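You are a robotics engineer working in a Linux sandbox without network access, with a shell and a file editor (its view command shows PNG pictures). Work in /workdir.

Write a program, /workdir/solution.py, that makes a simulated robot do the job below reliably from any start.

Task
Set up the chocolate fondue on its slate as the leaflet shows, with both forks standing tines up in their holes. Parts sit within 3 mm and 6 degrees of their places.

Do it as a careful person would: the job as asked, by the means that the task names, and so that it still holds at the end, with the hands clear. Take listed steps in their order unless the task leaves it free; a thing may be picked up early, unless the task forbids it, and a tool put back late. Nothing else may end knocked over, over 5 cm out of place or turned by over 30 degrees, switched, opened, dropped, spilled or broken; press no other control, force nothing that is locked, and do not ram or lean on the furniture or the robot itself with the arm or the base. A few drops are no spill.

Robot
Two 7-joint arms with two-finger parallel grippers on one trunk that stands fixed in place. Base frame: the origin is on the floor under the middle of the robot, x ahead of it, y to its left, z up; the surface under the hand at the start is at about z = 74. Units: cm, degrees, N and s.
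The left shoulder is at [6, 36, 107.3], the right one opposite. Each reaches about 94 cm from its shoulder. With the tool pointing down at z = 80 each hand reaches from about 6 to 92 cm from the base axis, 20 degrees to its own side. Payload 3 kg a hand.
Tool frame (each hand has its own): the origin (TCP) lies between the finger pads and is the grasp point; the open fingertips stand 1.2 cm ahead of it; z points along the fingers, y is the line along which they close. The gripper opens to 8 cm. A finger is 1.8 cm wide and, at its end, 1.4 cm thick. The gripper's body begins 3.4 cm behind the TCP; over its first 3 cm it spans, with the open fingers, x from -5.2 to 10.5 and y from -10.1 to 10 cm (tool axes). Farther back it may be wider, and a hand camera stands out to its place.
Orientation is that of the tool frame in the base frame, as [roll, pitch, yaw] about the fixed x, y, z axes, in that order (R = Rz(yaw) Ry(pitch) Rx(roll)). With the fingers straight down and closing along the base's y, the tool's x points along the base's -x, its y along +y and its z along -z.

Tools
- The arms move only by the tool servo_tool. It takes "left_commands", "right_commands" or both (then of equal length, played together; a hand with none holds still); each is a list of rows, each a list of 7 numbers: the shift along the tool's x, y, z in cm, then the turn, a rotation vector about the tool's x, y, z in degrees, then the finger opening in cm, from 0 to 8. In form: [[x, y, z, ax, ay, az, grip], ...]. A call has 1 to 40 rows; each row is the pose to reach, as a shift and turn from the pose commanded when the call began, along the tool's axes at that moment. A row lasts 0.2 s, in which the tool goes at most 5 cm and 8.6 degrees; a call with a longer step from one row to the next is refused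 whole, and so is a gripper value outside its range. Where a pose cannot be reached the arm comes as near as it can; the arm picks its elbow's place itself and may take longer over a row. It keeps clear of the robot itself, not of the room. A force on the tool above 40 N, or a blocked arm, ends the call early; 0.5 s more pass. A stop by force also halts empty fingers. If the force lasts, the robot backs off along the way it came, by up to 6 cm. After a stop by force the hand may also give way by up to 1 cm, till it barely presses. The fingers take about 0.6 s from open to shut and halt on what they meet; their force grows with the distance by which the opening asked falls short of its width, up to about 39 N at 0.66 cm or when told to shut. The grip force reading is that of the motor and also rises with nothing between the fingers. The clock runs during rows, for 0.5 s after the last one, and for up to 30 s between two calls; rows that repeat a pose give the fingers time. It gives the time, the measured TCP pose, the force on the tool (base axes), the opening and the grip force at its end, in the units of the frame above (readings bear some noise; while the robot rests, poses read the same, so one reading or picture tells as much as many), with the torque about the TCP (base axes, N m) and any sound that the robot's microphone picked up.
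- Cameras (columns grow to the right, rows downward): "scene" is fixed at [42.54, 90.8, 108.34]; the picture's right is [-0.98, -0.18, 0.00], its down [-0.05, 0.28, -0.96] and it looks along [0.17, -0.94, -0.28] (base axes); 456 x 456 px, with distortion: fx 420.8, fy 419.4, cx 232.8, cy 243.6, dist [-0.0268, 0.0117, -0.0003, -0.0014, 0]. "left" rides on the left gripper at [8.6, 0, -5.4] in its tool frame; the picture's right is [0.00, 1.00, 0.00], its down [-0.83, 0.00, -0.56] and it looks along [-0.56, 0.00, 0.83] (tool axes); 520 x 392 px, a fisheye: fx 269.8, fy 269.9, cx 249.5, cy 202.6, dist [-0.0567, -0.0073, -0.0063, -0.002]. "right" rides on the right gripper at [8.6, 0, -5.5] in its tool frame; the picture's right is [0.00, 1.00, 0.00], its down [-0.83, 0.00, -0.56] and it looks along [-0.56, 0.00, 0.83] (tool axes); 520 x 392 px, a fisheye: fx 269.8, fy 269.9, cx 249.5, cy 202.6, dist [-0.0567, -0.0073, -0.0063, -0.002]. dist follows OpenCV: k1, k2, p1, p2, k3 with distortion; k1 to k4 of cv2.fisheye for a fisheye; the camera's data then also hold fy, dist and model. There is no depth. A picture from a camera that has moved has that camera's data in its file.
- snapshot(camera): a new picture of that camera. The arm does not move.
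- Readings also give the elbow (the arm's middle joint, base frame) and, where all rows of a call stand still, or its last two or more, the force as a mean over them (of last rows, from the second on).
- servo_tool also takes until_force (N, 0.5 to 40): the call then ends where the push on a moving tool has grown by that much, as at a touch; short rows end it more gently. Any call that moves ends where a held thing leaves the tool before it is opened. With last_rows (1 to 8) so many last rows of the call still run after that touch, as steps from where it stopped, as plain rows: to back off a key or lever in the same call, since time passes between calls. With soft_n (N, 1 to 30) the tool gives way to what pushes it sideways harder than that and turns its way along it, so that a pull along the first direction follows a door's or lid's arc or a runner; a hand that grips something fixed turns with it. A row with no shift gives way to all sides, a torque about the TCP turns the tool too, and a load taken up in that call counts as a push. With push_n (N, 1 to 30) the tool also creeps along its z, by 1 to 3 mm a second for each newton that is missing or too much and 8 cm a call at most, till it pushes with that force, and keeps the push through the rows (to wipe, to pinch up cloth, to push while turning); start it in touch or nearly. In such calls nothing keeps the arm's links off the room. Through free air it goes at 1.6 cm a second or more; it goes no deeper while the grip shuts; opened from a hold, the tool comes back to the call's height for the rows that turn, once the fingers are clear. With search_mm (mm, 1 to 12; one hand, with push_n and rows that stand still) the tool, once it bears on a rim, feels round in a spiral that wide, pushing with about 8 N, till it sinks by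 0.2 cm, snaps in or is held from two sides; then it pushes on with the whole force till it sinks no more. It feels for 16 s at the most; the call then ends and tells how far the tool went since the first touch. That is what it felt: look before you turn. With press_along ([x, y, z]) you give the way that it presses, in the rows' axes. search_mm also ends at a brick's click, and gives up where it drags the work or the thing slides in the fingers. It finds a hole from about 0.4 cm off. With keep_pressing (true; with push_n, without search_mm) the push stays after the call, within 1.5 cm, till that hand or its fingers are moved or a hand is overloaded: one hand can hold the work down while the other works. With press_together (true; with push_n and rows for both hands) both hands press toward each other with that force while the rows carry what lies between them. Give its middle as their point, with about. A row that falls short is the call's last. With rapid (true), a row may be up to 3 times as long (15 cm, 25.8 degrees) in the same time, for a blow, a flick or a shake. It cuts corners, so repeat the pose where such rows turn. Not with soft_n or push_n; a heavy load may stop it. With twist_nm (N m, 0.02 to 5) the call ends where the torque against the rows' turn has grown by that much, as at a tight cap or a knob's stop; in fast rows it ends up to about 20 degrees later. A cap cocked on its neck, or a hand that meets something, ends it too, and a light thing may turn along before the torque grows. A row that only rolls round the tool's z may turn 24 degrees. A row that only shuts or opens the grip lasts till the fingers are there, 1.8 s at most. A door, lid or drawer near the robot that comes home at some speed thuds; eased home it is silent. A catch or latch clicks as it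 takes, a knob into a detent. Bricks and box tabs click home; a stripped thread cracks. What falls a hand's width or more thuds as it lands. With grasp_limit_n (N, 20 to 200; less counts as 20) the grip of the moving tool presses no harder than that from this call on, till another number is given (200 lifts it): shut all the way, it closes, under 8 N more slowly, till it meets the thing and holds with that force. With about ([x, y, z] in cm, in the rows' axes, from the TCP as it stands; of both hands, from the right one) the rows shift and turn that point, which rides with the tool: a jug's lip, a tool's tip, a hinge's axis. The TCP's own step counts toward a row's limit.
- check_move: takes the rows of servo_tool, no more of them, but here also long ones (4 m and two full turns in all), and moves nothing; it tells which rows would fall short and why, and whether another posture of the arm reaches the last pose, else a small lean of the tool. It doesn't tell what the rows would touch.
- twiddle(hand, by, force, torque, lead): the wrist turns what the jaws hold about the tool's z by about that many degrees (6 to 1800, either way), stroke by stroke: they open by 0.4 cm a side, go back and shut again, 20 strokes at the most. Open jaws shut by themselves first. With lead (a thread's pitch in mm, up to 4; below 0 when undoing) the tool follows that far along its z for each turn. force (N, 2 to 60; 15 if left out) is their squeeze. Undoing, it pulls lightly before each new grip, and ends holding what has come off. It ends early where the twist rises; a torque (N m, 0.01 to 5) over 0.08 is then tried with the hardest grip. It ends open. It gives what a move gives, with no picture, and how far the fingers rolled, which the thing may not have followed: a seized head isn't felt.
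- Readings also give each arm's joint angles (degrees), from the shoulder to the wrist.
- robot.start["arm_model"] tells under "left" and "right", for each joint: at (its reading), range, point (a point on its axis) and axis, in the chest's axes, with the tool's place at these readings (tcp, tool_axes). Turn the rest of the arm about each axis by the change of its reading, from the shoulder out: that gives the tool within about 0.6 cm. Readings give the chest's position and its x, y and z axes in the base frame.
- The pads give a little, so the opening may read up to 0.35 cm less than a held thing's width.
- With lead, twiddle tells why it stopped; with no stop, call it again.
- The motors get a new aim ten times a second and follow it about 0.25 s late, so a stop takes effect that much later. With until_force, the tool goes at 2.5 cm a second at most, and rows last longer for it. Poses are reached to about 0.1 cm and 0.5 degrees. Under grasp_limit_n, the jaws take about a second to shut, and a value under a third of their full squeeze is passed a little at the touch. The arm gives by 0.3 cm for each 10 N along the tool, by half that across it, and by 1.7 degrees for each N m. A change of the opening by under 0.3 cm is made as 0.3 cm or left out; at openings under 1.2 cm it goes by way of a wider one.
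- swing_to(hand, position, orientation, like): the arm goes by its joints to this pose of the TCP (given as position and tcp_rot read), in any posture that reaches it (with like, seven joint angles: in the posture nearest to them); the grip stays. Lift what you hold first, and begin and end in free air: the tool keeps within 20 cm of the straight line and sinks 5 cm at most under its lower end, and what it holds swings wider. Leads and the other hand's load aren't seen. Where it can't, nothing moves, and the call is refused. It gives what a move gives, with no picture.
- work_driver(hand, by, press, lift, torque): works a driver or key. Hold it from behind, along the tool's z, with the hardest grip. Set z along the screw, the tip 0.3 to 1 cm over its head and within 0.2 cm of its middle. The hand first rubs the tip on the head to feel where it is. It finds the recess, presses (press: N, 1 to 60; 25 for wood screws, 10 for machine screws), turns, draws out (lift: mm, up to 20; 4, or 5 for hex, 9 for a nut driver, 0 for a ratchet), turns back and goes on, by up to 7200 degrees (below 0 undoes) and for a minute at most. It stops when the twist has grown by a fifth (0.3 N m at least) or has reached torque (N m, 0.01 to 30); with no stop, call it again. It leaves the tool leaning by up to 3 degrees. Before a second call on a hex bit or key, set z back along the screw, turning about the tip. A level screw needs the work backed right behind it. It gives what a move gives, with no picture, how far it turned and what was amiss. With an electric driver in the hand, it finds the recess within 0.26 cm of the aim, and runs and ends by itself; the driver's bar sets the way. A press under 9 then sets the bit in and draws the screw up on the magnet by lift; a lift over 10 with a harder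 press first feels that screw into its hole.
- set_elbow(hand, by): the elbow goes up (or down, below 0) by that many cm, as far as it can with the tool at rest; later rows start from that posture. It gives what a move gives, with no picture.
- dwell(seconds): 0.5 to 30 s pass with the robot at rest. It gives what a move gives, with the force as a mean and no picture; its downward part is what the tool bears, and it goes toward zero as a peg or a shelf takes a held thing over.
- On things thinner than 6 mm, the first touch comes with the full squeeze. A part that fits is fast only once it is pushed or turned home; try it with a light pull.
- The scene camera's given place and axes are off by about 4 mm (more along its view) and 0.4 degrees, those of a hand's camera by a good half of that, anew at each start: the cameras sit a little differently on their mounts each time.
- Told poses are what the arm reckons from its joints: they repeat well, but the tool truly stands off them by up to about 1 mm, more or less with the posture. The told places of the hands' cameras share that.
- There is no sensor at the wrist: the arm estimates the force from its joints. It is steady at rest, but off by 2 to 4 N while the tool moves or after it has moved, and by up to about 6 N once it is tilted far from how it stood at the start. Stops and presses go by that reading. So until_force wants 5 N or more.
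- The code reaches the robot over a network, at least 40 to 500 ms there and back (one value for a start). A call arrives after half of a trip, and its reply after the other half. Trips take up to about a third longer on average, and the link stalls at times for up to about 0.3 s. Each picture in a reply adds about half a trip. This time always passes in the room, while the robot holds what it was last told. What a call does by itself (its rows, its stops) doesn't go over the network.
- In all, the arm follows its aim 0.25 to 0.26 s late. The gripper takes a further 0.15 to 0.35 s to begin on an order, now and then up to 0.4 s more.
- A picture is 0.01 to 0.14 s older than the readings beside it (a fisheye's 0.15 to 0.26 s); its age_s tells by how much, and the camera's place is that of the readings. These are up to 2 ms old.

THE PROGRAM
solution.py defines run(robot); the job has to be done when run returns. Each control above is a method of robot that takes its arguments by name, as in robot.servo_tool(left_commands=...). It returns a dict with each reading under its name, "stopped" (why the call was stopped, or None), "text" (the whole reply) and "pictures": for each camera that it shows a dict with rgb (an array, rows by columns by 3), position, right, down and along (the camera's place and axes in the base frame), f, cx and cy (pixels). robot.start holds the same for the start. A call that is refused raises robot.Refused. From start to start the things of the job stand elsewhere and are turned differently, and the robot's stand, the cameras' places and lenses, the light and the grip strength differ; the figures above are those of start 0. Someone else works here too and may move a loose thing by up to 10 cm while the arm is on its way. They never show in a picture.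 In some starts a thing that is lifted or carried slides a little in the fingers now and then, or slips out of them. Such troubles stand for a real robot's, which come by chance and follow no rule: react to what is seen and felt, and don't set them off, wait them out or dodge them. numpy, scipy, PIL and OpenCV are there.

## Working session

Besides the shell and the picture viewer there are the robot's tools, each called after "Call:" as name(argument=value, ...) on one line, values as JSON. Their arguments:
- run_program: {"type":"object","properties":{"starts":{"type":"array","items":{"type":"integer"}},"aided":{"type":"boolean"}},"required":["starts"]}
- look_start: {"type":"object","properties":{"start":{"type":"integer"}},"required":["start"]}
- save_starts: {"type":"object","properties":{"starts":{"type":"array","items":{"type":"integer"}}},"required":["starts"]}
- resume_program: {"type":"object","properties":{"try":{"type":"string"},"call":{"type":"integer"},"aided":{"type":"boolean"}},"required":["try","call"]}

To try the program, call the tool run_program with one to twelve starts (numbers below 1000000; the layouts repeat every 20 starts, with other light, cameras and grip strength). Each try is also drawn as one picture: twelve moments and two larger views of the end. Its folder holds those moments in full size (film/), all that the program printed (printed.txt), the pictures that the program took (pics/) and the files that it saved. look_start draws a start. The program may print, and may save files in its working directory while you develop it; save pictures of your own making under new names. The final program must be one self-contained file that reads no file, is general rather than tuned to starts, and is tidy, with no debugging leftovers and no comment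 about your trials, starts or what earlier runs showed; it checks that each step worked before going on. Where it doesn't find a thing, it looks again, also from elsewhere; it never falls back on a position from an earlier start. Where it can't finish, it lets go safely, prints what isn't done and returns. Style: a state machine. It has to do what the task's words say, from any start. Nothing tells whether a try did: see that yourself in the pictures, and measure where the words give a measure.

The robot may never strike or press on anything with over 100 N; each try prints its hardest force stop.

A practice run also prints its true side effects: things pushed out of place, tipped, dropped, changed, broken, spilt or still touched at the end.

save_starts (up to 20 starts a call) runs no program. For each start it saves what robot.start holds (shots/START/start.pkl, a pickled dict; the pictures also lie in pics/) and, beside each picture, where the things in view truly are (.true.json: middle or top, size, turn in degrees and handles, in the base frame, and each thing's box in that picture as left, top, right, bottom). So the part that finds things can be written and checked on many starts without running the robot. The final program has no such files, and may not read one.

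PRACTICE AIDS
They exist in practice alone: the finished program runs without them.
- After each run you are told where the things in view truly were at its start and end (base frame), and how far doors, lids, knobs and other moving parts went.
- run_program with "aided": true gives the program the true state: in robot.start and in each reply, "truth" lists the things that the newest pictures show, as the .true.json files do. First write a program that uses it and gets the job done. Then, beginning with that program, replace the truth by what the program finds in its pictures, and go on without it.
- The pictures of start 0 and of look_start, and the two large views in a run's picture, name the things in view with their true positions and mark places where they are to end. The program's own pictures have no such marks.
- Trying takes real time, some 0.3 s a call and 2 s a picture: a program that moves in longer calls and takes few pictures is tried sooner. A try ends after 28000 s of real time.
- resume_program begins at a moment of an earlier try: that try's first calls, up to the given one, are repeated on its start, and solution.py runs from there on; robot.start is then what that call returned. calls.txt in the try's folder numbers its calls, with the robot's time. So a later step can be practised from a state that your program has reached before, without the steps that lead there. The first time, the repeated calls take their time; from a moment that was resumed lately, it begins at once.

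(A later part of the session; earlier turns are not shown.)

```bash
cd /workdir && cat src/c_plan.py
```

```text
# ---------------------------------------------------------------------------------------------- clearance

CRUISE = TABLE + 22


def rod(start, end, radius):
    """A rod as a row of balls (x, y, z, radius), the end balls within its length."""
    start, end = np.array(start, float), np.array(end, float)
    inset = radius * unit(end - start)
    points = np.linspace(start + inset, end - inset, int(np.linalg.norm(end - start) / 0.7) + 2)
    return np.c_[points, np.full(len(points), radius)]


def balls(*point_sets):
    points = np.vstack(point_sets)
    return np.c_[points, np.zeros(len(points))]


def board(half, z):
    x, y = np.meshgrid(*[np.linspace(-h, h, int(h * 1.5) + 1) for h in half])
    return balls(np.c_[x.ravel(), y.ravel(), np.full(x.size, z)])


BODIES = {
    "slate": board(SLATE_HALF, SLATE_HEIGHT),
    "holder": board(HOLDER_HALF, HOLDER_HEIGHT),
    "candle": balls(*[circle(r, z, 10) for r, z in ((CANDLE_RADIUS, 0), (CANDLE_RADIUS, CANDLE_HEIGHT), (0.3, 1.8))]),
    "leg": rod((0, 0, 0), (0, 0, LEG_LENGTH), LEG_RADIUS),
    "ring": balls(*[circle(r, z, 30) for r in (RING_INNER, RING_OUTER) for z in (0, RING_HEIGHT)]),
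    "pot": np.vstack([balls(circle(3.5, 0, 16), circle(POT_RADIUS, 2.5, 30), circle(POT_RADIUS, POT_HEIGHT, 30),
                            circle(2.5, POT_HEIGHT, 10)),
                      rod((0, -POT_RADIUS, POT_HANDLE_HEIGHT), (0, -POT_HANDLE_END, POT_HANDLE_HEIGHT), 1.0)]),
    "fork": np.vstack([rod((0, 0, 0), (0, 0, FORK_HANDLE), FORK_RADIUS),
                       rod((0, 0, FORK_HANDLE), (0, 0, FORK_LENGTH), 0.35)]),
}


def body(kind, pose):
    return np.c_[carry(pose, BODIES[kind][:, :3]), BODIES[kind][:, 3]]


def gripper_boxes(opening):
    """The gripper as boxes in the tool frame: (low corner, high corner) each."""
    gap = opening / 2
    boxes = [((-2.8, -10.4, -11.0), (2.8, 10.4, -3.4)),
             ((-5.2, -1.7, -8.0), (-2.8, 1.7, -4.3)),
             ((7.5, -1.5, -8.3), (11.0, 1.5, -4.6)),
             ((2.8, -0.5, -9.7), (8.0, 0.5, -6.8)),
             ((-4.5, -4.5, -26.0), (4.5, 9.2, -11.0))]
    for low, high in (((-0.9, gap, -0.8), (0.9, gap + 1.4, 1.2)), ((-1.1, gap, -3.4), (1.1, gap + 2.7, -0.8))):
        boxes += [(low, high), ((low[0], -high[1], low[2]), (high[0], -low[1], high[2]))]
    return np.array(boxes)


def box_corners(boxes):
    pick = np.array([[(i >> k) & 1 for k in range(3)] for i in range(8)], bool)
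    return np.where(pick, boxes[:, 1:2], boxes[:, 0:1])


def clearance(hand, pose, opening, obstacles, load=None):
    """Least gap between the table or the obstacles and the gripper, the forearm or the load (balls in the tool frame)."""
    boxes, posture = gripper_boxes(opening), Posture.of(hand, pose)
    lows = carry(pose, box_corners(boxes))[..., 2].min(axis=1)
    fingertips = lows[5:].min()
    gap = min(lows[:5].min(), posture.wrist[2] - 7.5) - TABLE
    if fingertips < TABLE - 0.02:
        return fingertips - TABLE
    if load is not None:
        gap = min(gap, (carry(pose, load[:, :3])[:, 2] - load[:, 3]).min() - TABLE + 0.5)
    near = obstacles[np.linalg.norm(obstacles[:, :3] - pose[:3, 3], axis=1) < 38]
    if not len(near):
        return gap
    local = carry(inverse(pose), near[:, :3])
    beyond = np.maximum(boxes[:, 0] - local[:, None], local[:, None] - boxes[:, 1])
    signed = np.linalg.norm(np.maximum(beyond, 0), axis=2) + np.minimum(beyond.max(axis=2), 0)
    signed[near[:, 2] + near[:, 3] < fingertips - 0.05, 5:] = np.inf
    gap = min(gap, (signed.min(axis=1) - near[:, 3]).min())
    line = posture.elbow - posture.wrist
    offset = near[:, :3] - posture.wrist
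    along = np.clip(offset @ line / (line @ line), 0, 1)
    gap = min(gap, (np.linalg.norm(offset - along[:, None] * line, axis=1) - near[:, 3]).min() - 7.5)
    if load is not None:
        close = np.all((local > load[:, :3].min(axis=0) - 4) & (local < load[:, :3].max(axis=0) + 4), axis=1)
        if close.any():
            spans = np.linalg.norm(local[close, None] - load[:, :3], axis=2)
            gap = min(gap, (spans - near[close, 3:] - load[:, 3]).min())
    return gap


def burden(hand, pose, opening, obstacles, load=None, least=0.25, ample=2.0):
    """Cost of a tool pose: it grows with strain and with nearness to things, and is infinite beyond the limits."""
    strain = Posture.of(hand, pose).strain()
    if strain > 1:
        return np.inf
    gap = clearance(hand, pose, opening, obstacles, load)
    if gap < least:
        return np.inf
    return 4 * strain ** 2 + 6 * max(0.0, (ample - gap) / (ample - least)) ** 2


def route(hand, start, end, opening, obstacles, load=None):
    """Waypoints from start to end: up, across and down. An empty hand passes high above things, a load stays low."""
    low = min(start[2, 3], end[2, 3])
    liked = max(low, CRUISE) if load is None else low
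    side = np.cross(UP, unit((end[:3, 3] - start[:3, 3]) * (1, 1, 0)))
    lane = sorted((start[1, 3], end[1, 3]))
    options = sorted((abs(height - liked) + 0.4 * abs(bow), height, bow)
                     for height in liked + np.arange(-20, 30, 1.5) if height >= low - 1 for bow in (0, 7, -7, 14, -14))
    for margin in (2.0, 1.0, 0.4):
        for _, height, bow in options:
            across = [at_height(pose, max(height, pose[2, 3])) for pose in (start, end)]
            if bow:
                middle = shifted(between(hand, *across, lambda *_: [0.5])[0], bow * side)
                if not lane[0] - 4 < middle[1, 3] < lane[1] + 4:
                    continue
                across.insert(1, middle)
            poses = across + [pose for a, b in zip(across, across[1:]) for pose in between(hand, a, b, eased(1.5, 8))]
            if (all(Posture.of(hand, pose).strain() < 1.2 for pose in poses)
                    and all(clearance(hand, pose, opening, obstacles, load) > margin for pose in poses)):
                way = [start, *across, end]
                return [b for a, b in zip(way, way[1:]) if not np.allclose(a, b)]
    return None


# ---------------------------------------------------------------------------------------------- grasps

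LEANS = (0, -8, 8, -15, 15, -22, 22, 30)
ANY_SPIN = range(0, 360, 15)
SPINS = {"candle": ANY_SPIN, "leg": ANY_SPIN, "ring": (0, 120, 240), "pot": (0,), "fork": (0, 180)}


@dataclass
class Grasp:
    """A tool pose in a part's frame, the opening before it, the part's width there and a cost for how little it is liked."""
    pose: np.ndarray
    jaws: float
    width: float
    cost: float
    sideways: bool = False


def fingertip_depth(lean):
    return 1.2 * np.cos(np.radians(lean)) + 0.9 * abs(np.sin(np.radians(lean)))


def upright_grasps(kind):
    for lean in LEANS:
        tip, cost = fingertip_depth(lean), (lean / 14) ** 2
        if kind == "candle":
            yield from (Grasp(tool_pose((0, 0, RECESS_DEPTH + 0.25 + tip), yaw, lean), 6.4, 3.7, cost) for yaw in ANY_SPIN)
        elif kind == "leg":
            yield from (Grasp(tool_pose((0, 0, LEG_LENGTH - 1.9), yaw, lean), 3.6, 1.35, cost) for yaw in ANY_SPIN)
        elif kind == "fork":
            yield from (Grasp(tool_pose((0, 0, FORK_LENGTH - 2.2), yaw, lean), 2.4, 0.2, cost) for yaw in (0, 180))
        else:
            if kind == "ring":
                radius, z, bearings, jaws, width = (RING_INNER + RING_OUTER) / 2, 0.15 + tip, range(0, 360, 20), 5.0, 2.77
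            else:
                radius, z, bearings, jaws, width = POT_RADIUS - 0.34, POT_HEIGHT - 2.0 + tip, range(-45, 226, 15), 3.0, 0.55
            for bearing in bearings:
                position = turn((0, 0, bearing)) @ (radius, 0, z)
                yield from (Grasp(tool_pose(position, bearing + side, lean), jaws, width, 2 * cost) for side in (90, -90))


def lying_grasps(kind):
    """Grasps from above on a rod that lies with its x axis up; the hand then leans far over when the rod stands."""
    if kind == "leg":
        radius, places = 0.62, [(6.0, 1.35, 0), (5.1, 1.35, 0), (4.2, 1.35, 1)]
    else:
        radius, places = FORK_RADIUS, [(5.7, 1.0, 0), (4.4, 1.0, 1), (8.5, 0.3, 2), (10.3, 0.3, 3), (12.0, 0.3, 4)]
    for lean, (z, width, cost), spare in product((-72, -82, -58, -44, 72, 58, 44), places, (1.9, 1.0)):
        rise = fingertip_depth(90 - abs(lean)) - radius + 0.08
        cost += ((abs(lean) - 72) / 16) ** 2 + 2 * (lean > 0) + 1.9 - spare
        yield Grasp(tool_pose((rise, 0, z), 0 if lean < 0 else 180, lean), width + spare, width, cost, True)


def lies(pose):
    return tilt_of(pose) > 45


@dataclass
class Plan:
    """A hand, its grasp, the seat that the part is to go to, and the part's turn about the upright there."""
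    hand: str
    grasp: Grasp
    seat: object
    spin: float
    cost: float


def effort(hand, pose, kind, opening, obstacles, **gaps):
    """Cost of working at a tool pose and of rising from it to the height that the part is carried at."""
    risen = Posture.of(hand, shifted(pose, UP * (9 if kind in ("leg", "fork") else 5))).strain()
    if risen > 1:
        return np.inf
    twist = (Posture.of(hand, pose).roll + 20) / 150
    return burden(hand, pose, opening, obstacles, **gaps) + 2 * risen ** 2 + twist ** 2


def best_plan(kind, source, seat, obstacles, hand_costs, shunned):
    """The easiest way to take a part from its pose to the seat, or None. Shunned grasps and their like cost more."""
    best, place_costs = Plan("", None, seat, 0, np.inf), {}
    for hand, hand_cost in hand_costs.items():
        for grasp in lying_grasps(kind) if lies(source) else upright_grasps(kind):
            cost = hand_cost + grasp.cost
            cost += sum(2.5 for plan in shunned if plan.hand == hand and gap_between(plan.grasp.pose, grasp.pose)[1] < 25)
            if cost < best.cost:
                cost += effort(hand, source @ grasp.pose, kind, grasp.jaws, obstacles)
            for spin in ANY_SPIN if grasp.sideways else SPINS[kind]:
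                if cost >= best.cost:
                    break
                place = seat.pose @ upright((0, 0), 0, spin) @ grasp.pose
                key = (hand, *np.round(place[:3].ravel() * 100).astype(int))
                if key not in place_costs:
                    place_costs[key] = effort(hand, place, kind, grasp.jaws - 0.8, obstacles, least=0.1, ample=1.0)
                if cost + place_costs[key] < best.cost:
                    best = Plan(hand, grasp, seat, spin, cost + place_costs[key])
    return best if best.hand else None
```

```bash
cd /workdir && cat src/d_view.py
```

```text
# ---------------------------------------------------------------------------------------------- outlines
# An outline is an array with a row per edge point: place (3), tangent (3, the thing's inside on its left),
# the change of colour expected from inside to outside (3, zeros for any change) and a weight.

ANY = (0.0, 0.0, 0.0)
BRIGHTER, DARKER = (0.58, 0.58, 0.58), (-0.58, -0.58, -0.58)
LESS_RED, LESS_BROWN = (-0.8, 0.4, 0.4), (-1.0, 0.0, 1.0)
SLACK = {"pot": 0.05, "handle": 0.05, "fork": 0.04, "candle": 0.025}


def edge_rows(points, tangents, change, weight):
    return np.c_[points, np.broadcast_to(tangents, points.shape), np.tile((*change, weight), (len(points), 1))]


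def rim(radius, z, count, change=ANY, weight=1.0, centre=(0, 0)):
    points = circle(radius, z, count, centre)
    return edge_rows(points, np.cross(UP, unit(points - (*centre, z))), change, weight)


def segment(start, end, count, change=ANY, weight=1.0):
    return edge_rows(np.linspace(start, end, count), unit(np.subtract(end, start, dtype=float)), change, weight)


def flanks(start, end, radii, eye, count, change=ANY, weight=1.0):
    """The two sides of a round rod as they are seen from the eye."""
    start, end = np.array(start, float), np.array(end, float)
    axis = unit(end - start)
    toward = eye - start - ((eye - start) @ axis) * axis
    sine = min(np.mean(radii) / np.linalg.norm(toward), 0.9)
    sides = [sine * unit(toward) + sign * np.sqrt(1 - sine ** 2) * np.cross(axis, unit(toward)) for sign in (1, -1)]
    return np.vstack([segment(start + radii[0] * sides[0], end + radii[1] * sides[0], count, change, weight),
                      segment(end + radii[1] * sides[1], start + radii[0] * sides[1], count, change, weight)])


def rectangle(half, z, weight=1.0):
    corners = np.array([(1, -1, 0), (1, 1, 0), (-1, 1, 0), (-1, -1, 0)]) * (*half, 0) + UP * z
    return np.vstack([segment(a + unit(b - a), b - unit(b - a), int(np.linalg.norm(b - a) * 1.2), ANY, weight)
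                      for a, b in zip(corners, np.roll(corners, -1, axis=0))])


def far_side(rows, eye, sign=1):
    return rows[sign * np.einsum("ij,ij->i", rows[:, :2], eye[:2] - rows[:, :2]) < 0]


def near_side(rows, eye):
    return far_side(rows, eye, -1)


def pot_belly(eye):
    """The contour of the pot's rounded wall."""
    t = np.linspace(0, 1, 40)[:, None]
    profile = (1 - t) ** 2 * (4.9, 5.0) + 2 * t * (1 - t) * (5.0, 1.0) + t ** 2 * (3.65, POT_FOOT)
    rows = rim(1.0, 0.0, 48, LESS_RED, 0.3)
    grazed = np.argmax((profile[:, 0] - rows[:, :2] @ eye[:2, None]) / (eye[2] - profile[:, 1]), axis=1)
    rows[:, :3] = np.c_[rows[:, :2] * profile[grazed, :1], profile[grazed, 1]]
    return rows[grazed > 0]


def outline(kind, eye):
    """The edges of a thing in its own frame, for an eye at the given place in that frame."""
    if kind == "slate":
        rows = [rectangle(SLATE_HALF, SLATE_HEIGHT, 0.5)]
        for holes, (inner, outer) in ((LEG_HOLES, LEG_BUSH), (FORK_HOLES, FORK_BUSH)):
            for hole in holes:
                rows += [rim(inner, SLATE_HEIGHT, 14, BRIGHTER, 1.0, hole), rim(outer, SLATE_HEIGHT, 14, DARKER, 0.8, hole)]
    elif kind == "holder":
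        rows = [rectangle(HOLDER_HALF, HOLDER_HEIGHT)]
        for slots, bush in ((LEG_SLOTS, LEG_BUSH), (FORK_SLOTS, FORK_BUSH)):
            rows += [rim(bush[0], HOLDER_HEIGHT, 10, BRIGHTER, 1.0, slot) for slot in slots]
    elif kind == "candle":
        rows = [near_side(rim(CANDLE_RADIUS, CANDLE_HEIGHT, 40, DARKER), eye),
                far_side(rim(CANDLE_RADIUS, CANDLE_HEIGHT, 40), eye), rim(CANDLE_RADIUS, 0.1, 24, ANY, 0.3)]
    elif kind == "ring":
        rows = [rim(RING_OUTER, RING_HEIGHT, 60), rim(RING_INNER, RING_HEIGHT, 36),
                rim(RING_OUTER, 0, 48, BRIGHTER, 0.6), rim(RING_INNER, 0, 24, DARKER, 0.6), outline("holes", eye)]
    elif kind == "holes":
        rows = [rim(RING_HOLE, RING_HEIGHT, 14, ANY, 1.0, hole) for hole in PEG_CIRCLE]
    elif kind == "pot":
        rows = [far_side(rim(POT_RADIUS - 0.04, POT_HEIGHT + 0.07, 60, LESS_RED), eye), pot_belly(eye),
                rim(POT_RADIUS - POT_WALL - 0.01, POT_HEIGHT, 60, np.negative(LESS_RED)), outline("handle", eye)]
    elif kind == "handle":
        rows = [flanks((0, -6.0, POT_HANDLE_HEIGHT - 0.05), (0, -9.7, POT_HANDLE_HEIGHT + 0.05), (0.84, 1.02), eye, 12,
                       LESS_RED)]
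    elif kind == "leg":
        low, high, hexagon = PEG_LENGTH, LEG_LENGTH - PEG_LENGTH, 0.97 * LEG_RADIUS
        rows = [flanks((0, 0, low + 0.2), (0, 0, high - 0.2), (hexagon, hexagon), eye, 12, BRIGHTER, 0.6),
                flanks((0, 0, high + 0.3), (0, 0, LEG_LENGTH - 0.15), (PEG_RADIUS, PEG_RADIUS), eye, 3, ANY, 0.6),
                flanks((0, 0, 0.15), (0, 0, low - 0.3), (PEG_RADIUS, PEG_RADIUS), eye, 3, ANY, 0.4),
                rim(hexagon, low, 20, BRIGHTER), rim(PEG_RADIUS, high, 16, DARKER),
                rim(PEG_RADIUS - 0.1, LEG_LENGTH, 12, ANY, 0.5), rim(PEG_RADIUS - 0.07, 0.03, 12, ANY, 0.5)]
    elif kind == "stem":
        rows = [flanks((0, 0, FORK_HANDLE + 1.3), (0, 0, FORK_LENGTH - 3), (0.16, 0.16), eye, 8, ANY, 0.3)]
    else:
        rows = [flanks((0, 0, 0.5), (0, 0, FORK_HANDLE - 0.4), (FORK_RADIUS, FORK_RADIUS), eye, 12, LESS_BROWN),
                rim(FORK_RADIUS - 0.04, 0.12, 24, LESS_BROWN, 1.5),
                far_side(rim(FORK_RADIUS - 0.07, FORK_HANDLE + 0.05, 20, LESS_BROWN, 1.5), eye), outline("stem", eye)]
    return np.vstack(rows)


TUBES = {
    "candle": [(0, CANDLE_RADIUS, 0, CANDLE_HEIGHT)],
    "leg": [(0, 0.95 * LEG_RADIUS, PEG_LENGTH, LEG_LENGTH - PEG_LENGTH), (0, PEG_RADIUS, 0, LEG_LENGTH)],
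    "ring": [(RING_INNER, RING_OUTER, 0, RING_HEIGHT)],
    "pot": [(POT_RADIUS - POT_WALL, POT_RADIUS - 0.2, 3.0, POT_HEIGHT - 0.05), (0, 3.9, 1.0, 3.1)],
    "fork": [(0, FORK_RADIUS, 0, FORK_HANDLE), (0, 0.13, FORK_HANDLE, FORK_LENGTH)],
}
TUBES["handle"] = TUBES["pot"]
BOXES = {
    "slate": [((-SLATE_HALF[0], -SLATE_HALF[1], 0), (*SLATE_HALF, SLATE_HEIGHT))],
    "holder": [((-HOLDER_HALF[0], -HOLDER_HALF[1], 0), (*HOLDER_HALF, HOLDER_HEIGHT))],
    "pot": [((-0.65, -POT_HANDLE_END, POT_HANDLE_HEIGHT - 0.55), (0.65, -POT_RADIUS, POT_HANDLE_HEIGHT + 0.55))],
}


def blocked(points, eye, boxes=(), tubes=(), grow=0.0):
    """Which lines of sight from the points to the eye pass through the boxes or upright tubes."""
    way = eye - points
    way[np.abs(way) < 1e-6] = 1e-6
    first = 0.12 / np.linalg.norm(way, axis=1)
    hit = np.zeros(len(points), bool)
    for low, high in boxes:
        a, b = (np.subtract(low, grow) - points) / way, (np.add(high, grow) - points) / way
        hit |= np.maximum(np.minimum(a, b).max(axis=1), first) < np.minimum(np.maximum(a, b).min(axis=1), 1)
    for inner, outer, low, high in tubes:
        a, b = (low - grow - points[:, 2]) / way[:, 2], (high + grow - points[:, 2]) / way[:, 2]
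        square = (way[:, :2] ** 2).sum(axis=1)
        nearest = -(points[:, :2] * way[:, :2]).sum(axis=1) / square
        miss = ((points[:, :2] + nearest[:, None] * way[:, :2]) ** 2).sum(axis=1)
        half = np.sqrt(np.maximum((outer + grow) ** 2 - miss, 0) / square)
        enter = np.maximum(np.maximum(np.minimum(a, b), nearest - half), first)
        leave = np.minimum(np.minimum(np.maximum(a, b), nearest + half), 1)
        widest = miss + square * np.maximum((enter - nearest) ** 2, (leave - nearest) ** 2)
        hit |= (enter < leave) & (widest > max(inner - grow, 0) ** 2)
    return hit


def hidden(points, eye, things, grow):
    hit = np.zeros(len(points), bool)
    for kind, pose in things:
        back = inverse(pose)
        hit |= blocked(carry(back, points), carry(back, eye), BOXES.get(kind, ()), TUBES.get(kind, ()), grow)
    return hit


def occupied(points, things, grow):
    """Which points lie within the things, grown by a margin."""
    hit = np.zeros(len(points), bool)
    for kind, pose in things:
        local = carry(inverse(pose), points)
        radius, z = np.hypot(local[:, 0], local[:, 1]), local[:, 2]
        for low, high in BOXES.get(kind, ()):
            hit |= np.all((local > np.subtract(low, grow)) & (local < np.add(high, grow)), axis=1)
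        for inner, outer, low, high in TUBES.get(kind, ()):
            hit |= (radius > inner - grow) & (radius < outer + grow) & (z > low - grow) & (z < high + grow)
    return hit


# ---------------------------------------------------------------------------------------------- pictures


class View:
    """A picture of a hand's fisheye camera, with the camera's pose corrected by the calibrated mount."""

    def __init__(self, picture, tool, opening, mount):
        self.told = frame(picture["position"], np.c_[picture["right"], picture["down"], picture["along"]])
        self.pose = self.told @ mount
        self.tool, self.opening = tool, opening
        self.focal = np.array([picture["f"], picture["fy"]])
        self.centre = np.array([picture["cx"], picture["cy"]])
        self.distortion = np.r_[np.asarray(picture["dist"])[3::-1], 1.0]
        self.rgb = cv2.GaussianBlur(np.asarray(picture["rgb"], np.float32), (0, 0), 0.6)
        self.grain = np.median(np.abs(self.rgb - cv2.GaussianBlur(self.rgb, (0, 0), 1.0))[40:-40, 60:-60])

    @property
    def eye(self):
        return self.pose[:3, 3]

    def project(self, points):
        local = (points - self.eye) @ self.pose[:3, :3]
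        radius = np.hypot(local[..., 0], local[..., 1]) + 1e-9
        angle = np.arctan2(radius, local[..., 2])
        bent = angle * np.polyval(self.distortion, np.minimum(angle, 1.3) ** 2)
        return local[..., :2] * (bent / radius)[..., None] * self.focal + self.centre

    def sample(self, pixels, image=None):
        image = self.rgb if image is None else image
        flat = pixels.reshape(len(pixels), -1, 2).astype(np.float32)
        values = cv2.remap(image, flat[..., 0], flat[..., 1], cv2.INTER_LINEAR, borderMode=cv2.BORDER_REPLICATE)
        return values.reshape(*pixels.shape[:-1], -1)

    def shows(self, points):
        """Which points lie in the picture and aren't behind the gripper."""
        pixels = self.project(points)
        size = np.array(self.rgb.shape[1::-1])
        inside = np.all((pixels > 3) & (pixels < size - 4), axis=1)
        inside &= np.linalg.norm((pixels - self.centre) / self.focal, axis=1) < 0.95
        boxes, back = gripper_boxes(self.opening), inverse(self.tool)
        return inside & ~blocked(carry(back, points), carry(back, self.eye), [boxes[0], *boxes[5:]], grow=0.06)

    def visible_edges(self, pieces, pose, others):
        """Edge rows, in the frame of pose, of the pieces (kind, pose in that frame) that nothing hides.

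        A further column tells how loosely each is to be taken, as the outline's own errors grow with nearness.
        """
        rows = []
        for kind, offset in pieces:
            edges = outline(kind, carry(inverse(pose @ offset), self.eye))
            distance = np.linalg.norm(carry(pose @ offset, edges[:, :3]) - self.eye, axis=1)
            loose = np.hypot(1, 2 * SLACK.get(kind, 0.012) * self.focal[0] / distance)
            rows.append(np.c_[carry(offset, edges[:, :3]), edges[:, 3:6] @ offset[:3, :3].T, edges[:, 6:], loose])
        rows = np.vstack(rows)
        points = carry(pose, rows[:, :3])
        own = [(kind, pose @ offset) for kind, offset in pieces]
        keep = self.shows(points) & (points[:, 2] > TABLE - 0.3)
        return rows[keep & ~hidden(points, self.eye, own, -0.035) & ~hidden(points, self.eye, others, 0.08)]

    def normals(self, rows, pose):
        pixels = self.project(carry(pose, rows[:, :3]))
        along = unit(self.project(carry(pose, rows[:, :3] + 0.02 * rows[:, 3:6])) - pixels)
        return pixels, np.c_[-along[:, 1], along[:, 0]]

    def match(self, rows, pose, reach):
        """For each edge row: the picture's nearest fitting edge, its normal and how distinct it is (0 to 1)."""
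        pixels, normals = self.normals(rows, pose)
        normals *= rows[:, 10:]
        steps = np.arange(-reach - 1, reach + 1.01, 0.5)
        line = pixels[:, None] + steps[:, None] * normals[:, None]
        along = 0.8 * normals[:, None, ::-1] * (1, -1)
        colours = sum(self.sample(line + k * along) for k in (-1, 0, 1)) / 3
        level = colours.mean(axis=1) + 20
        slope = (colours[:, 2:] - colours[:, :-2]) / level[:, None]
        strength = contrast(slope, rows[:, None, 6:9])
        offsets = steps[1:-1]
        peaks = (strength[:, 1:-1] >= strength[:, :-2]) & (strength[:, 1:-1] > strength[:, 2:])
        rank = np.sqrt(strength[:, 1:-1]) * peaks * np.exp(-0.5 * (offsets[1:-1] / reach) ** 2)
        index, best = np.arange(len(rows)), rank.argmax(axis=1) + 1
        before, peak, after = (strength[index, best + k] for k in (-1, 0, 1))
        found = offsets[best] + 0.25 * np.clip((before - after) / (before - 2 * peak + after - 1e-9), -1, 1)
        floor = np.maximum(self.grain * np.where(rows[:, 6:9].any(axis=1), 2.5, 3.5) / level.mean(axis=1), 0.025)
        distinct = np.clip((peak - floor) / 0.05, 0, 1) * (rank.max(axis=1) > 0)
        return pixels + found[:, None] * normals, normals / rows[:, 10:] ** 2, distinct

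    @cached_property
    def slopes(self):
        smooth = np.log(cv2.GaussianBlur(self.rgb, (0, 0), 1.0) + 20)
        return [cv2.Sobel(smooth, cv2.CV_32F, *order, scale=1 / 8) for order in ((1, 0), (0, 1))]

    def comb(self, rows, pose, offsets):
        """For each of the given small offsets of the pose, how well it lays the rows on the picture's edges."""
        _, normals = self.normals(rows, pose)
        poses = pose @ offsets
        pixels = self.project(rows[:, :3] @ poses[:, :3, :3].transpose(0, 2, 1) + poses[:, None, :3, 3])
        x, y = (self.sample(pixels, slope) for slope in self.slopes)
        across = contrast(x * normals[:, :1] + y * normals[:, 1:], rows[:, 6:9])
        lengthwise = contrast(x * normals[:, 1:] - y * normals[:, :1], np.zeros(3))
        edge = np.maximum(across - lengthwise, 0)
        return edge / (edge + 0.06) @ rows[:, 9]


def contrast(slope, change):
    expected = np.maximum((slope * change).sum(axis=-1), 0)
    return np.where(np.any(change, axis=-1), expected, np.linalg.norm(slope, axis=-1))


# ---------------------------------------------------------------------------------------------- fitting

ON_TABLE = (1.0, 1.0, 0.0, 0.0, 0.0, 10.0)


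def offset_pose(values):
    return frame(values[:3], turn(values[3:]))


@dataclass
class Fit:
    pose: np.ndarray
    support: float = 0.0
    seen: int = 0

    def holds(self, support, seen=12):
        return self.support >= support and self.seen >= seen


def offset_grid(*spans):
    """All offsets on a grid; a span is (reach, step) for each of x, y, z and the turns about them, or None."""
    axes = [np.arange(-round(span[0] / span[1]), round(span[0] / span[1]) + 1) * span[1] if span else [0] for span in spans]
    return np.array([offset_pose(values) for values in product(*axes)])


def level_offsets(shift, step, angle):
    return offset_grid((shift, step), (shift, step), None, None, None, (angle, 10 * step))


def fit(views, pieces, guess, freedom=ON_TABLE, others=(), offsets=None):
    """Fits the outline of rigidly joined pieces to the pictures.

    freedom is the spread expected in x, y, z and in the turns about them, in the frame of the guess; 0 fixes one.
    offsets are changes of the guess that are combed first. The result tells what share of the outline was found.
    """
    start = guess
    if offsets is not None:
        scores = [view.comb(rows, guess, offsets) for view in views
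                  for rows in [view.visible_edges(pieces, guess, others)] if len(rows) >= 8]
        if not scores:
            return Fit(guess)
        start = guess @ offsets[np.argmax(np.sum(scores, axis=0))]
    freedom = np.array(freedom, float)
    basis = np.diag(freedom)[freedom > 0]
    state = np.zeros(len(basis))
    for reach in (4.0, 3.0, 2.0, 1.5):
        pose = start @ offset_pose(state @ basis)
        sights = [(view, rows, *view.match(rows, pose, reach)) for view in views
                  for rows in [view.visible_edges(pieces, pose, others)] if len(rows)]
        if sum(len(sight[1]) for sight in sights) < 8:
            return Fit(guess)
        weights = np.concatenate([rows[:, 9] for _, rows, *_ in sights])
        distinct = np.concatenate([sight[4] for sight in sights])

        def misses(values):
            trial = start @ offset_pose(values @ basis)
            return np.concatenate([((view.project(carry(trial, rows[:, :3])) - found) * normals).sum(axis=1)
                                   for view, rows, found, normals, _ in sights])

        miss = misses(state)
        slopes = np.array([misses(state + 0.01 * e) - miss for e in np.eye(len(basis))]).T / 0.01
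        change = np.zeros(len(basis))
        for _ in range(6):
            trust = weights * distinct / (1 + ((miss + slopes @ change) / (0.4 * reach)) ** 2) ** 2
            change = -np.linalg.solve(slopes.T * trust @ slopes + np.eye(len(basis)), slopes.T * trust @ miss + state)
        state = state + change
    support = weights @ (distinct * (np.abs(misses(state)) < 0.9)) / weights.sum()
    return Fit(start @ offset_pose(state @ basis), support, len(weights))


def calibrate(views, slate, others):
    """The camera mount's error and the slate's pose, from pictures of the slate under different wrist turns."""
    pieces = [("slate", np.eye(4))]
    sights = []
    for view in views:
        own = fit([view], pieces, slate, (0.5, 0.5, 0.3, 0.5, 0.5, 2.0), others, level_offsets(0.9, 0.15, 3))
        if own.holds(0.5, 60):
            rows = view.visible_edges(pieces, own.pose, others)
            sights.append((view, rows, *view.match(rows, own.pose, 1.5)))
    if len(sights) < 3:
        return None

    def misses(values):
        pose = slate @ upright(values[6:8], 0, values[8])
        result = [values[:6] / (0.25, 0.25, 0.25, 0.3, 0.3, 0.3) * 0.5]
        for view, rows, found, normals, distinct in sights:
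            view.pose = view.told @ offset_pose(values[:6])
            miss = ((view.project(carry(pose, rows[:, :3])) - found) * normals).sum(axis=1)
            result.append(miss * np.sqrt(distinct * rows[:, 9]))
        return np.concatenate(result)

    values = least_squares(misses, np.zeros(9), loss="soft_l1", f_scale=0.4).x
    return offset_pose(values[:6]), slate @ upright(values[6:8], 0, values[8])
```

```bash
cd /workdir && cat src/e_find.py
```

```text
# ---------------------------------------------------------------------------------------------- finding

CELL = 0.25
MAP_X, MAP_Y = np.meshgrid(np.arange(30, 104, CELL), np.arange(-62, 54, CELL), indexing="ij")


def ramp(values, low, high):
    return np.clip((values - low) / (high - low), 0, 1)


def disc(cells):
    return cv2.getStructuringElement(cv2.MORPH_ELLIPSE, (cells, cells))


def ridges(values):
    """How far values stand above their surroundings on both sides, in strips no wider than a rod."""
    return cv2.morphologyEx(cv2.blur(values, (2, 2)), cv2.MORPH_TOPHAT, disc(9))


class TableMap:
    """A picture laid out on the table as seen from above, its colours taken relative to the table's.

    It can be limited to an area, less what known things cover there.
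    """

    def __init__(self, view, area=True, known=()):
        self.view, self.area, self.known = view, True, ()
        self.layers = {}
        self.table = np.zeros(3)
        *colours, shown = self.layer(0.0)
        work_area = shown & (np.abs(MAP_X - 63) < 17) & (np.abs(MAP_Y) < 28)
        self.table = np.array([np.median(c[work_area]) for c in colours])
        self.area, self.known, self.layers = area, known, {}

    def layer(self, height):
        """Warmth (red against blue), redness (red against green), light, and which cells the picture shows."""
        if height not in self.layers:
            points = np.dstack([MAP_X, MAP_Y, np.full(MAP_X.shape, TABLE + height)])
            red, green, blue = np.moveaxis(np.log(self.view.sample(self.view.project(points)) + 4), 2, 0)
            colours = np.array([red - blue, red - green, (red + green + blue) / 3]) - self.table[:, None, None]
            shown = self.view.shows(points.reshape(-1, 3)).reshape(MAP_X.shape) & self.area
            shown[shown] = ~hidden(points[shown], self.view.eye, self.known, 0.15)
            self.layers[height] = (*colours, shown)
        return self.layers[height]

    def evidence(self, kind, height):
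        """How much each cell's colour is that of the kind of thing, from 0 to 1."""
        warmth, redness, light, shown = self.layer(height)
        grey = ramp(-warmth, 0.12, 0.28)
        if kind == "slate":
            value = grey * ramp(-light, -0.7, -0.5)
        elif kind == "holder":
            value = ramp(warmth, 0.12, 0.27) * ramp(-redness, -0.5, -0.35)
        elif kind == "ring":
            value = np.maximum(grey * ramp(-light, -0.6, -0.3), ramp(-light, 0.7, 1.1) * ramp(-warmth, -0.1, 0.05))
        elif kind == "pot":
            value = ramp(redness, 0.25, 0.5)
        elif kind == "candle":
            value = ramp(-warmth, 0.02, 0.18) * ramp(light - cv2.blur(light, (33, 33)), 0.15, 0.5)
        elif kind == "leg":
            value = np.tanh(2 * ridges(-light))
        else:
            value = np.tanh(4 * ridges(warmth))
        return np.ma.masked_array(value, ~shown)


def seeds(maps, kind, heights, shape, yaws, count):
    """Likely places and turns of a thing that covers the shape (a function of x and y) at the heights in all maps."""
    layers = np.ma.stack([table_map.evidence(kind, height) for table_map in maps for height in heights])
    evidence = layers.mean(axis=0).filled(0).astype(np.float32)
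    x, y = np.meshgrid(*[np.arange(-14.5, 14.6, CELL)] * 2, indexing="ij")
    scores = []
    for yaw in yaws:
        c, s = np.cos(np.radians(yaw)), np.sin(np.radians(yaw))
        inside = shape(c * x + s * y, c * y - s * x).astype(np.uint8)
        border = cv2.dilate(inside, disc(11)) - inside
        kernel = (inside / inside.sum() - 0.7 * border / border.sum()).astype(np.float32)
        scores.append(cv2.filter2D(evidence, -1, kernel, borderType=cv2.BORDER_CONSTANT))
    best, best_yaw = np.max(scores, axis=0), np.argmax(scores, axis=0)
    for _ in range(count):
        cell = np.unravel_index(best.argmax(), best.shape)
        if best[cell] < 0.2:
            return
        yield upright((MAP_X[cell], MAP_Y[cell]), TABLE, yaws[best_yaw[cell]]), best[cell]
        best[np.hypot(MAP_X - MAP_X[cell], MAP_Y - MAP_Y[cell]) < 4] = 0


def block(half):
    return lambda x, y: (np.abs(x) < half[0]) & (np.abs(y) < half[1])


def band(inner, outer):
    return lambda x, y: (np.hypot(x, y) >= inner) & (np.hypot(x, y) < outer)


def pot_shape(x, y):
    return band(POT_RADIUS - 0.5, POT_RADIUS + 0.1)(x, y) | block((0.9, 2.5))(x, y + 7.6)


# For each kind: height and shape of its top, the turns to match its colours at, further turns to fit its outline at.
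PATTERNS = {
    "slate": (SLATE_HEIGHT, block(SLATE_HALF), range(0, 180, 6), (0, 180)),
    "holder": (HOLDER_HEIGHT, block(HOLDER_HALF), range(0, 180, 6), (0, 180)),
    "ring": (RING_HEIGHT, band(RING_INNER, RING_OUTER), (0,), (0,)),
    "pot": (POT_HEIGHT - 0.4, pot_shape, range(0, 360, 8), (0,)),
    "candle": (CANDLE_HEIGHT, band(0, CANDLE_RADIUS), (0,), (0,)),
}
MARKS = {"ring": ("holes", 120), "pot": ("handle", 360)}


def find(table_map, pieces, others):
    """The best fit, and its merit, of a thing (the first of the pieces) that stands on the table."""
    kind = pieces[0][0]
    height, shape, yaws, turns = PATTERNS[kind]
    offsets = level_offsets(0.6, 0.3, 0) if kind in ("ring", "candle") else level_offsets(1.2, 0.3, 6)
    best, best_merit = None, 0.0
    for seed, colour in seeds([table_map], kind, [height], shape, yaws, 3):
        if colour + 1 < best_merit:
            break
        for angle in turns:
            found = fit([table_map.view], pieces, seed @ upright((0, 0), 0, angle), ON_TABLE, others, offsets)
            if found.holds(0.4, 25) and colour + found.support > best_merit:
                best, best_merit = found, colour + found.support
    if best:
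        best.pose = best_turn([table_map.view], kind, best.pose, others)
    return best, best_merit


def best_turn(views, kind, pose, others):
    """The pose of the ring or the pot under the turn at which its holes or its handle match best, if they are seen."""
    if kind not in MARKS:
        return pose
    mark, period = MARKS[kind]
    fits = {angle: fit(views, [(mark, np.eye(4))], pose @ upright((0, 0), 0, angle), (0.04, 0.04, 0, 0, 0, 2), others)
            for angle in range(-period // 2, period // 2, 3)}
    turned = fits[max(fits, key=lambda angle: fits[angle].support * min(fits[angle].seen / 20, 1) + 0.15 * (angle == 0))]
    return fit(views, [(kind, np.eye(4))], turned.pose, ON_TABLE, others).pose if turned.holds(0.4) else pose


RODS = {"leg": LEG_LENGTH / 2, "fork": FORK_HANDLE / 2}
ROD_TURNS = np.array([turn((0, 0, yaw)) @ turn((0, -tilt, 0)) for tilt in range(0, 91, 9)
                      for yaw in np.linspace(0, 360, 1 + int(40 * np.sin(np.radians(tilt))), endpoint=False)])
ALONG_ROD = offset_grid((0.3, 0.15), (0.3, 0.15), (1.2, 0.2), (4, 4), (4, 4), None)
LEANING = offset_grid((0.9, 0.3), (0.9, 0.3), (0.4, 0.4), (16, 4), (16, 4), None)


def rod_seeds(maps, kind, count):
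    """Poses of the middle of a rod, its x axis upward, along straight runs of its colour that the maps agree on.

    Level and upright runs are favoured.
    """
    size, corner = np.array([CELL, CELL, 0.4]), np.array([MAP_X[0, 0], MAP_Y[0, 0], TABLE])
    volume = []
    for height in size[2] * np.arange(26):
        layers = np.ma.stack([table_map.evidence(kind, height) for table_map in maps])
        volume.append(np.where(layers.count(axis=0) > 1, (layers.min(axis=0) + layers.mean(axis=0)).filled(0) / 2, 0))
    volume = np.dstack(volume)
    volume[volume > 0] *= ~occupied(corner + np.argwhere(volume > 0) * size, maps[0].known, 0.5)
    low = volume[..., :18]
    cells = np.transpose(np.unravel_index(np.argsort(-low, axis=None)[:12000:3], low.shape))
    runs = np.linspace(-2.7, 2.7, 10)[:, None] * ROD_TURNS[:, None, :, 2] / size
    scores = np.array([map_coordinates(volume, (cells[:, None] + run).T, order=0).mean(axis=0) for run in runs])
    scores[np.isclose(ROD_TURNS[:, 2, 2], np.round(ROD_TURNS[:, 2, 2]))] += 0.08
    best = scores.max(axis=0)
    for _ in range(count):
        n = best.argmax()
        yield frame(corner + cells[n] * size, ROD_TURNS[scores[:, n].argmax()])
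        best[np.linalg.norm((cells - cells[n]) * size, axis=1) < 1.3] = 0


def landings(maps, kind):
    """Rough guesses at how a part has come to rest; those of a rod are of its middle."""
    if kind in RODS:
        for seed in rod_seeds(maps, kind, 14):
            yield seed
            if lies(seed):
                yield seed @ frame(rotation=turn((180, 0, 0)))
    else:
        height, shape, yaws, _ = PATTERNS[kind]
        for floor in (0.0, SLATE_HEIGHT / 2, SLATE_HEIGHT, HOLDER_HEIGHT):
            yield from (shifted(seed, UP * floor) for seed, _ in seeds(maps, kind, [floor + height], shape, yaws, 2))


def surroundings(spot, radius, obstacles):
    """The cells of the map that lie near the spot and clear of the obstacles."""
    gaps = KDTree(obstacles[:, :2]).query(np.dstack([MAP_X, MAP_Y]))[0]
    return (np.hypot(MAP_X - spot[0, 3], MAP_Y - spot[1, 3]) < radius) & (gaps > 1.5)


def locate(views, kind, spot, area, seats, others):
    """The best fit of a part that has fallen or been moved from the spot. It may sit in a seat, stand, lean or lie."""
    maps = [TableMap(view, area, others) for view in views]
    middle = frame(UP * RODS.get(kind, 0))
    pieces = [(kind, inverse(middle))]
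    spread, offsets = ((0.3, 0.3, 0.3, 4, 4, 0), ALONG_ROD) if kind in RODS else ((0.3, 0.3, 0.2, 3, 3, 5), LEANING)

    def merit(found):
        if not found.holds(0.5, 60) or occupied(carry(found.pose, [UP * 1.2, UP * 2]), others, 0.3).any():
            return 0.0
        value = found.support - 0.006 * apart(found.pose @ inverse(middle), spot)
        if kind == "fork":
            value += 0.3 * fit(views, [("stem", inverse(middle))], found.pose, (0.05, 0.05, 0, 0, 0, 0)).support
        return value

    fits = [fit(views, pieces, seat @ middle, spread, others) for seat in seats]
    fits += [fit(views, pieces, guess, spread, others, offsets) for guess in landings(maps, kind)]
    fits += [fit(views, pieces, found.pose, spread, others, offsets) for found in sorted(fits, key=lambda f: -f.support)[:3]]
    best = max(fits, key=merit)
    return replace(best, pose=best_turn(views, kind, best.pose @ inverse(middle), others)) if merit(best) else Fit(spot)


def clutter(table_map, things):
    """Obstacles for whatever else stands behind and to the right of the kit, as balls.

    Wooden things are taken as tall. Pale ones, such as the leaflets, are taken to lean back from their foot.
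    """
    warmth, _, light, shown = table_map.layer(0.0)
    warmth = cv2.blur(warmth, (3, 3))
    points = np.c_[MAP_X.ravel(), MAP_Y.ravel(), np.full(MAP_X.size, TABLE)]
    known = hidden(points, table_map.view.eye, things, 1.0).reshape(MAP_X.shape)
    slate = next(pose for kind, pose in things if kind == "slate")
    free = shown & ~known & (MAP_X > 55)

    def patches(mask):
        mask = cv2.morphologyEx((mask & free).astype(np.uint8), cv2.MORPH_OPEN, np.ones((5, 5), np.uint8))
        filled = np.zeros_like(mask)
        for contour in cv2.findContours(mask, cv2.RETR_EXTERNAL, cv2.CHAIN_APPROX_SIMPLE)[0]:
            if cv2.contourArea(contour) * CELL ** 2 > 25:
                cv2.drawContours(filled, [contour], -1, 1, -1)
        return filled

    pale = patches((warmth < -0.12) & (light > -0.5) & (MAP_X > slate[0, 3]))
    behind = np.maximum.accumulate(pale, axis=0)
    heights = np.minimum(2.05 * CELL * np.cumsum(behind, axis=0) + 0.5 * behind, 27)
    heights = np.maximum(heights, 15.5 * patches((warmth > 0.2) & (MAP_Y < slate[1, 3] - 15)))
    x, y, heights = (a[::6, ::6].ravel() for a in (MAP_X, MAP_Y, heights))
    return np.c_[x, y, TABLE + heights - 0.5, np.full(len(x), 0.5)][heights > 0]
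```

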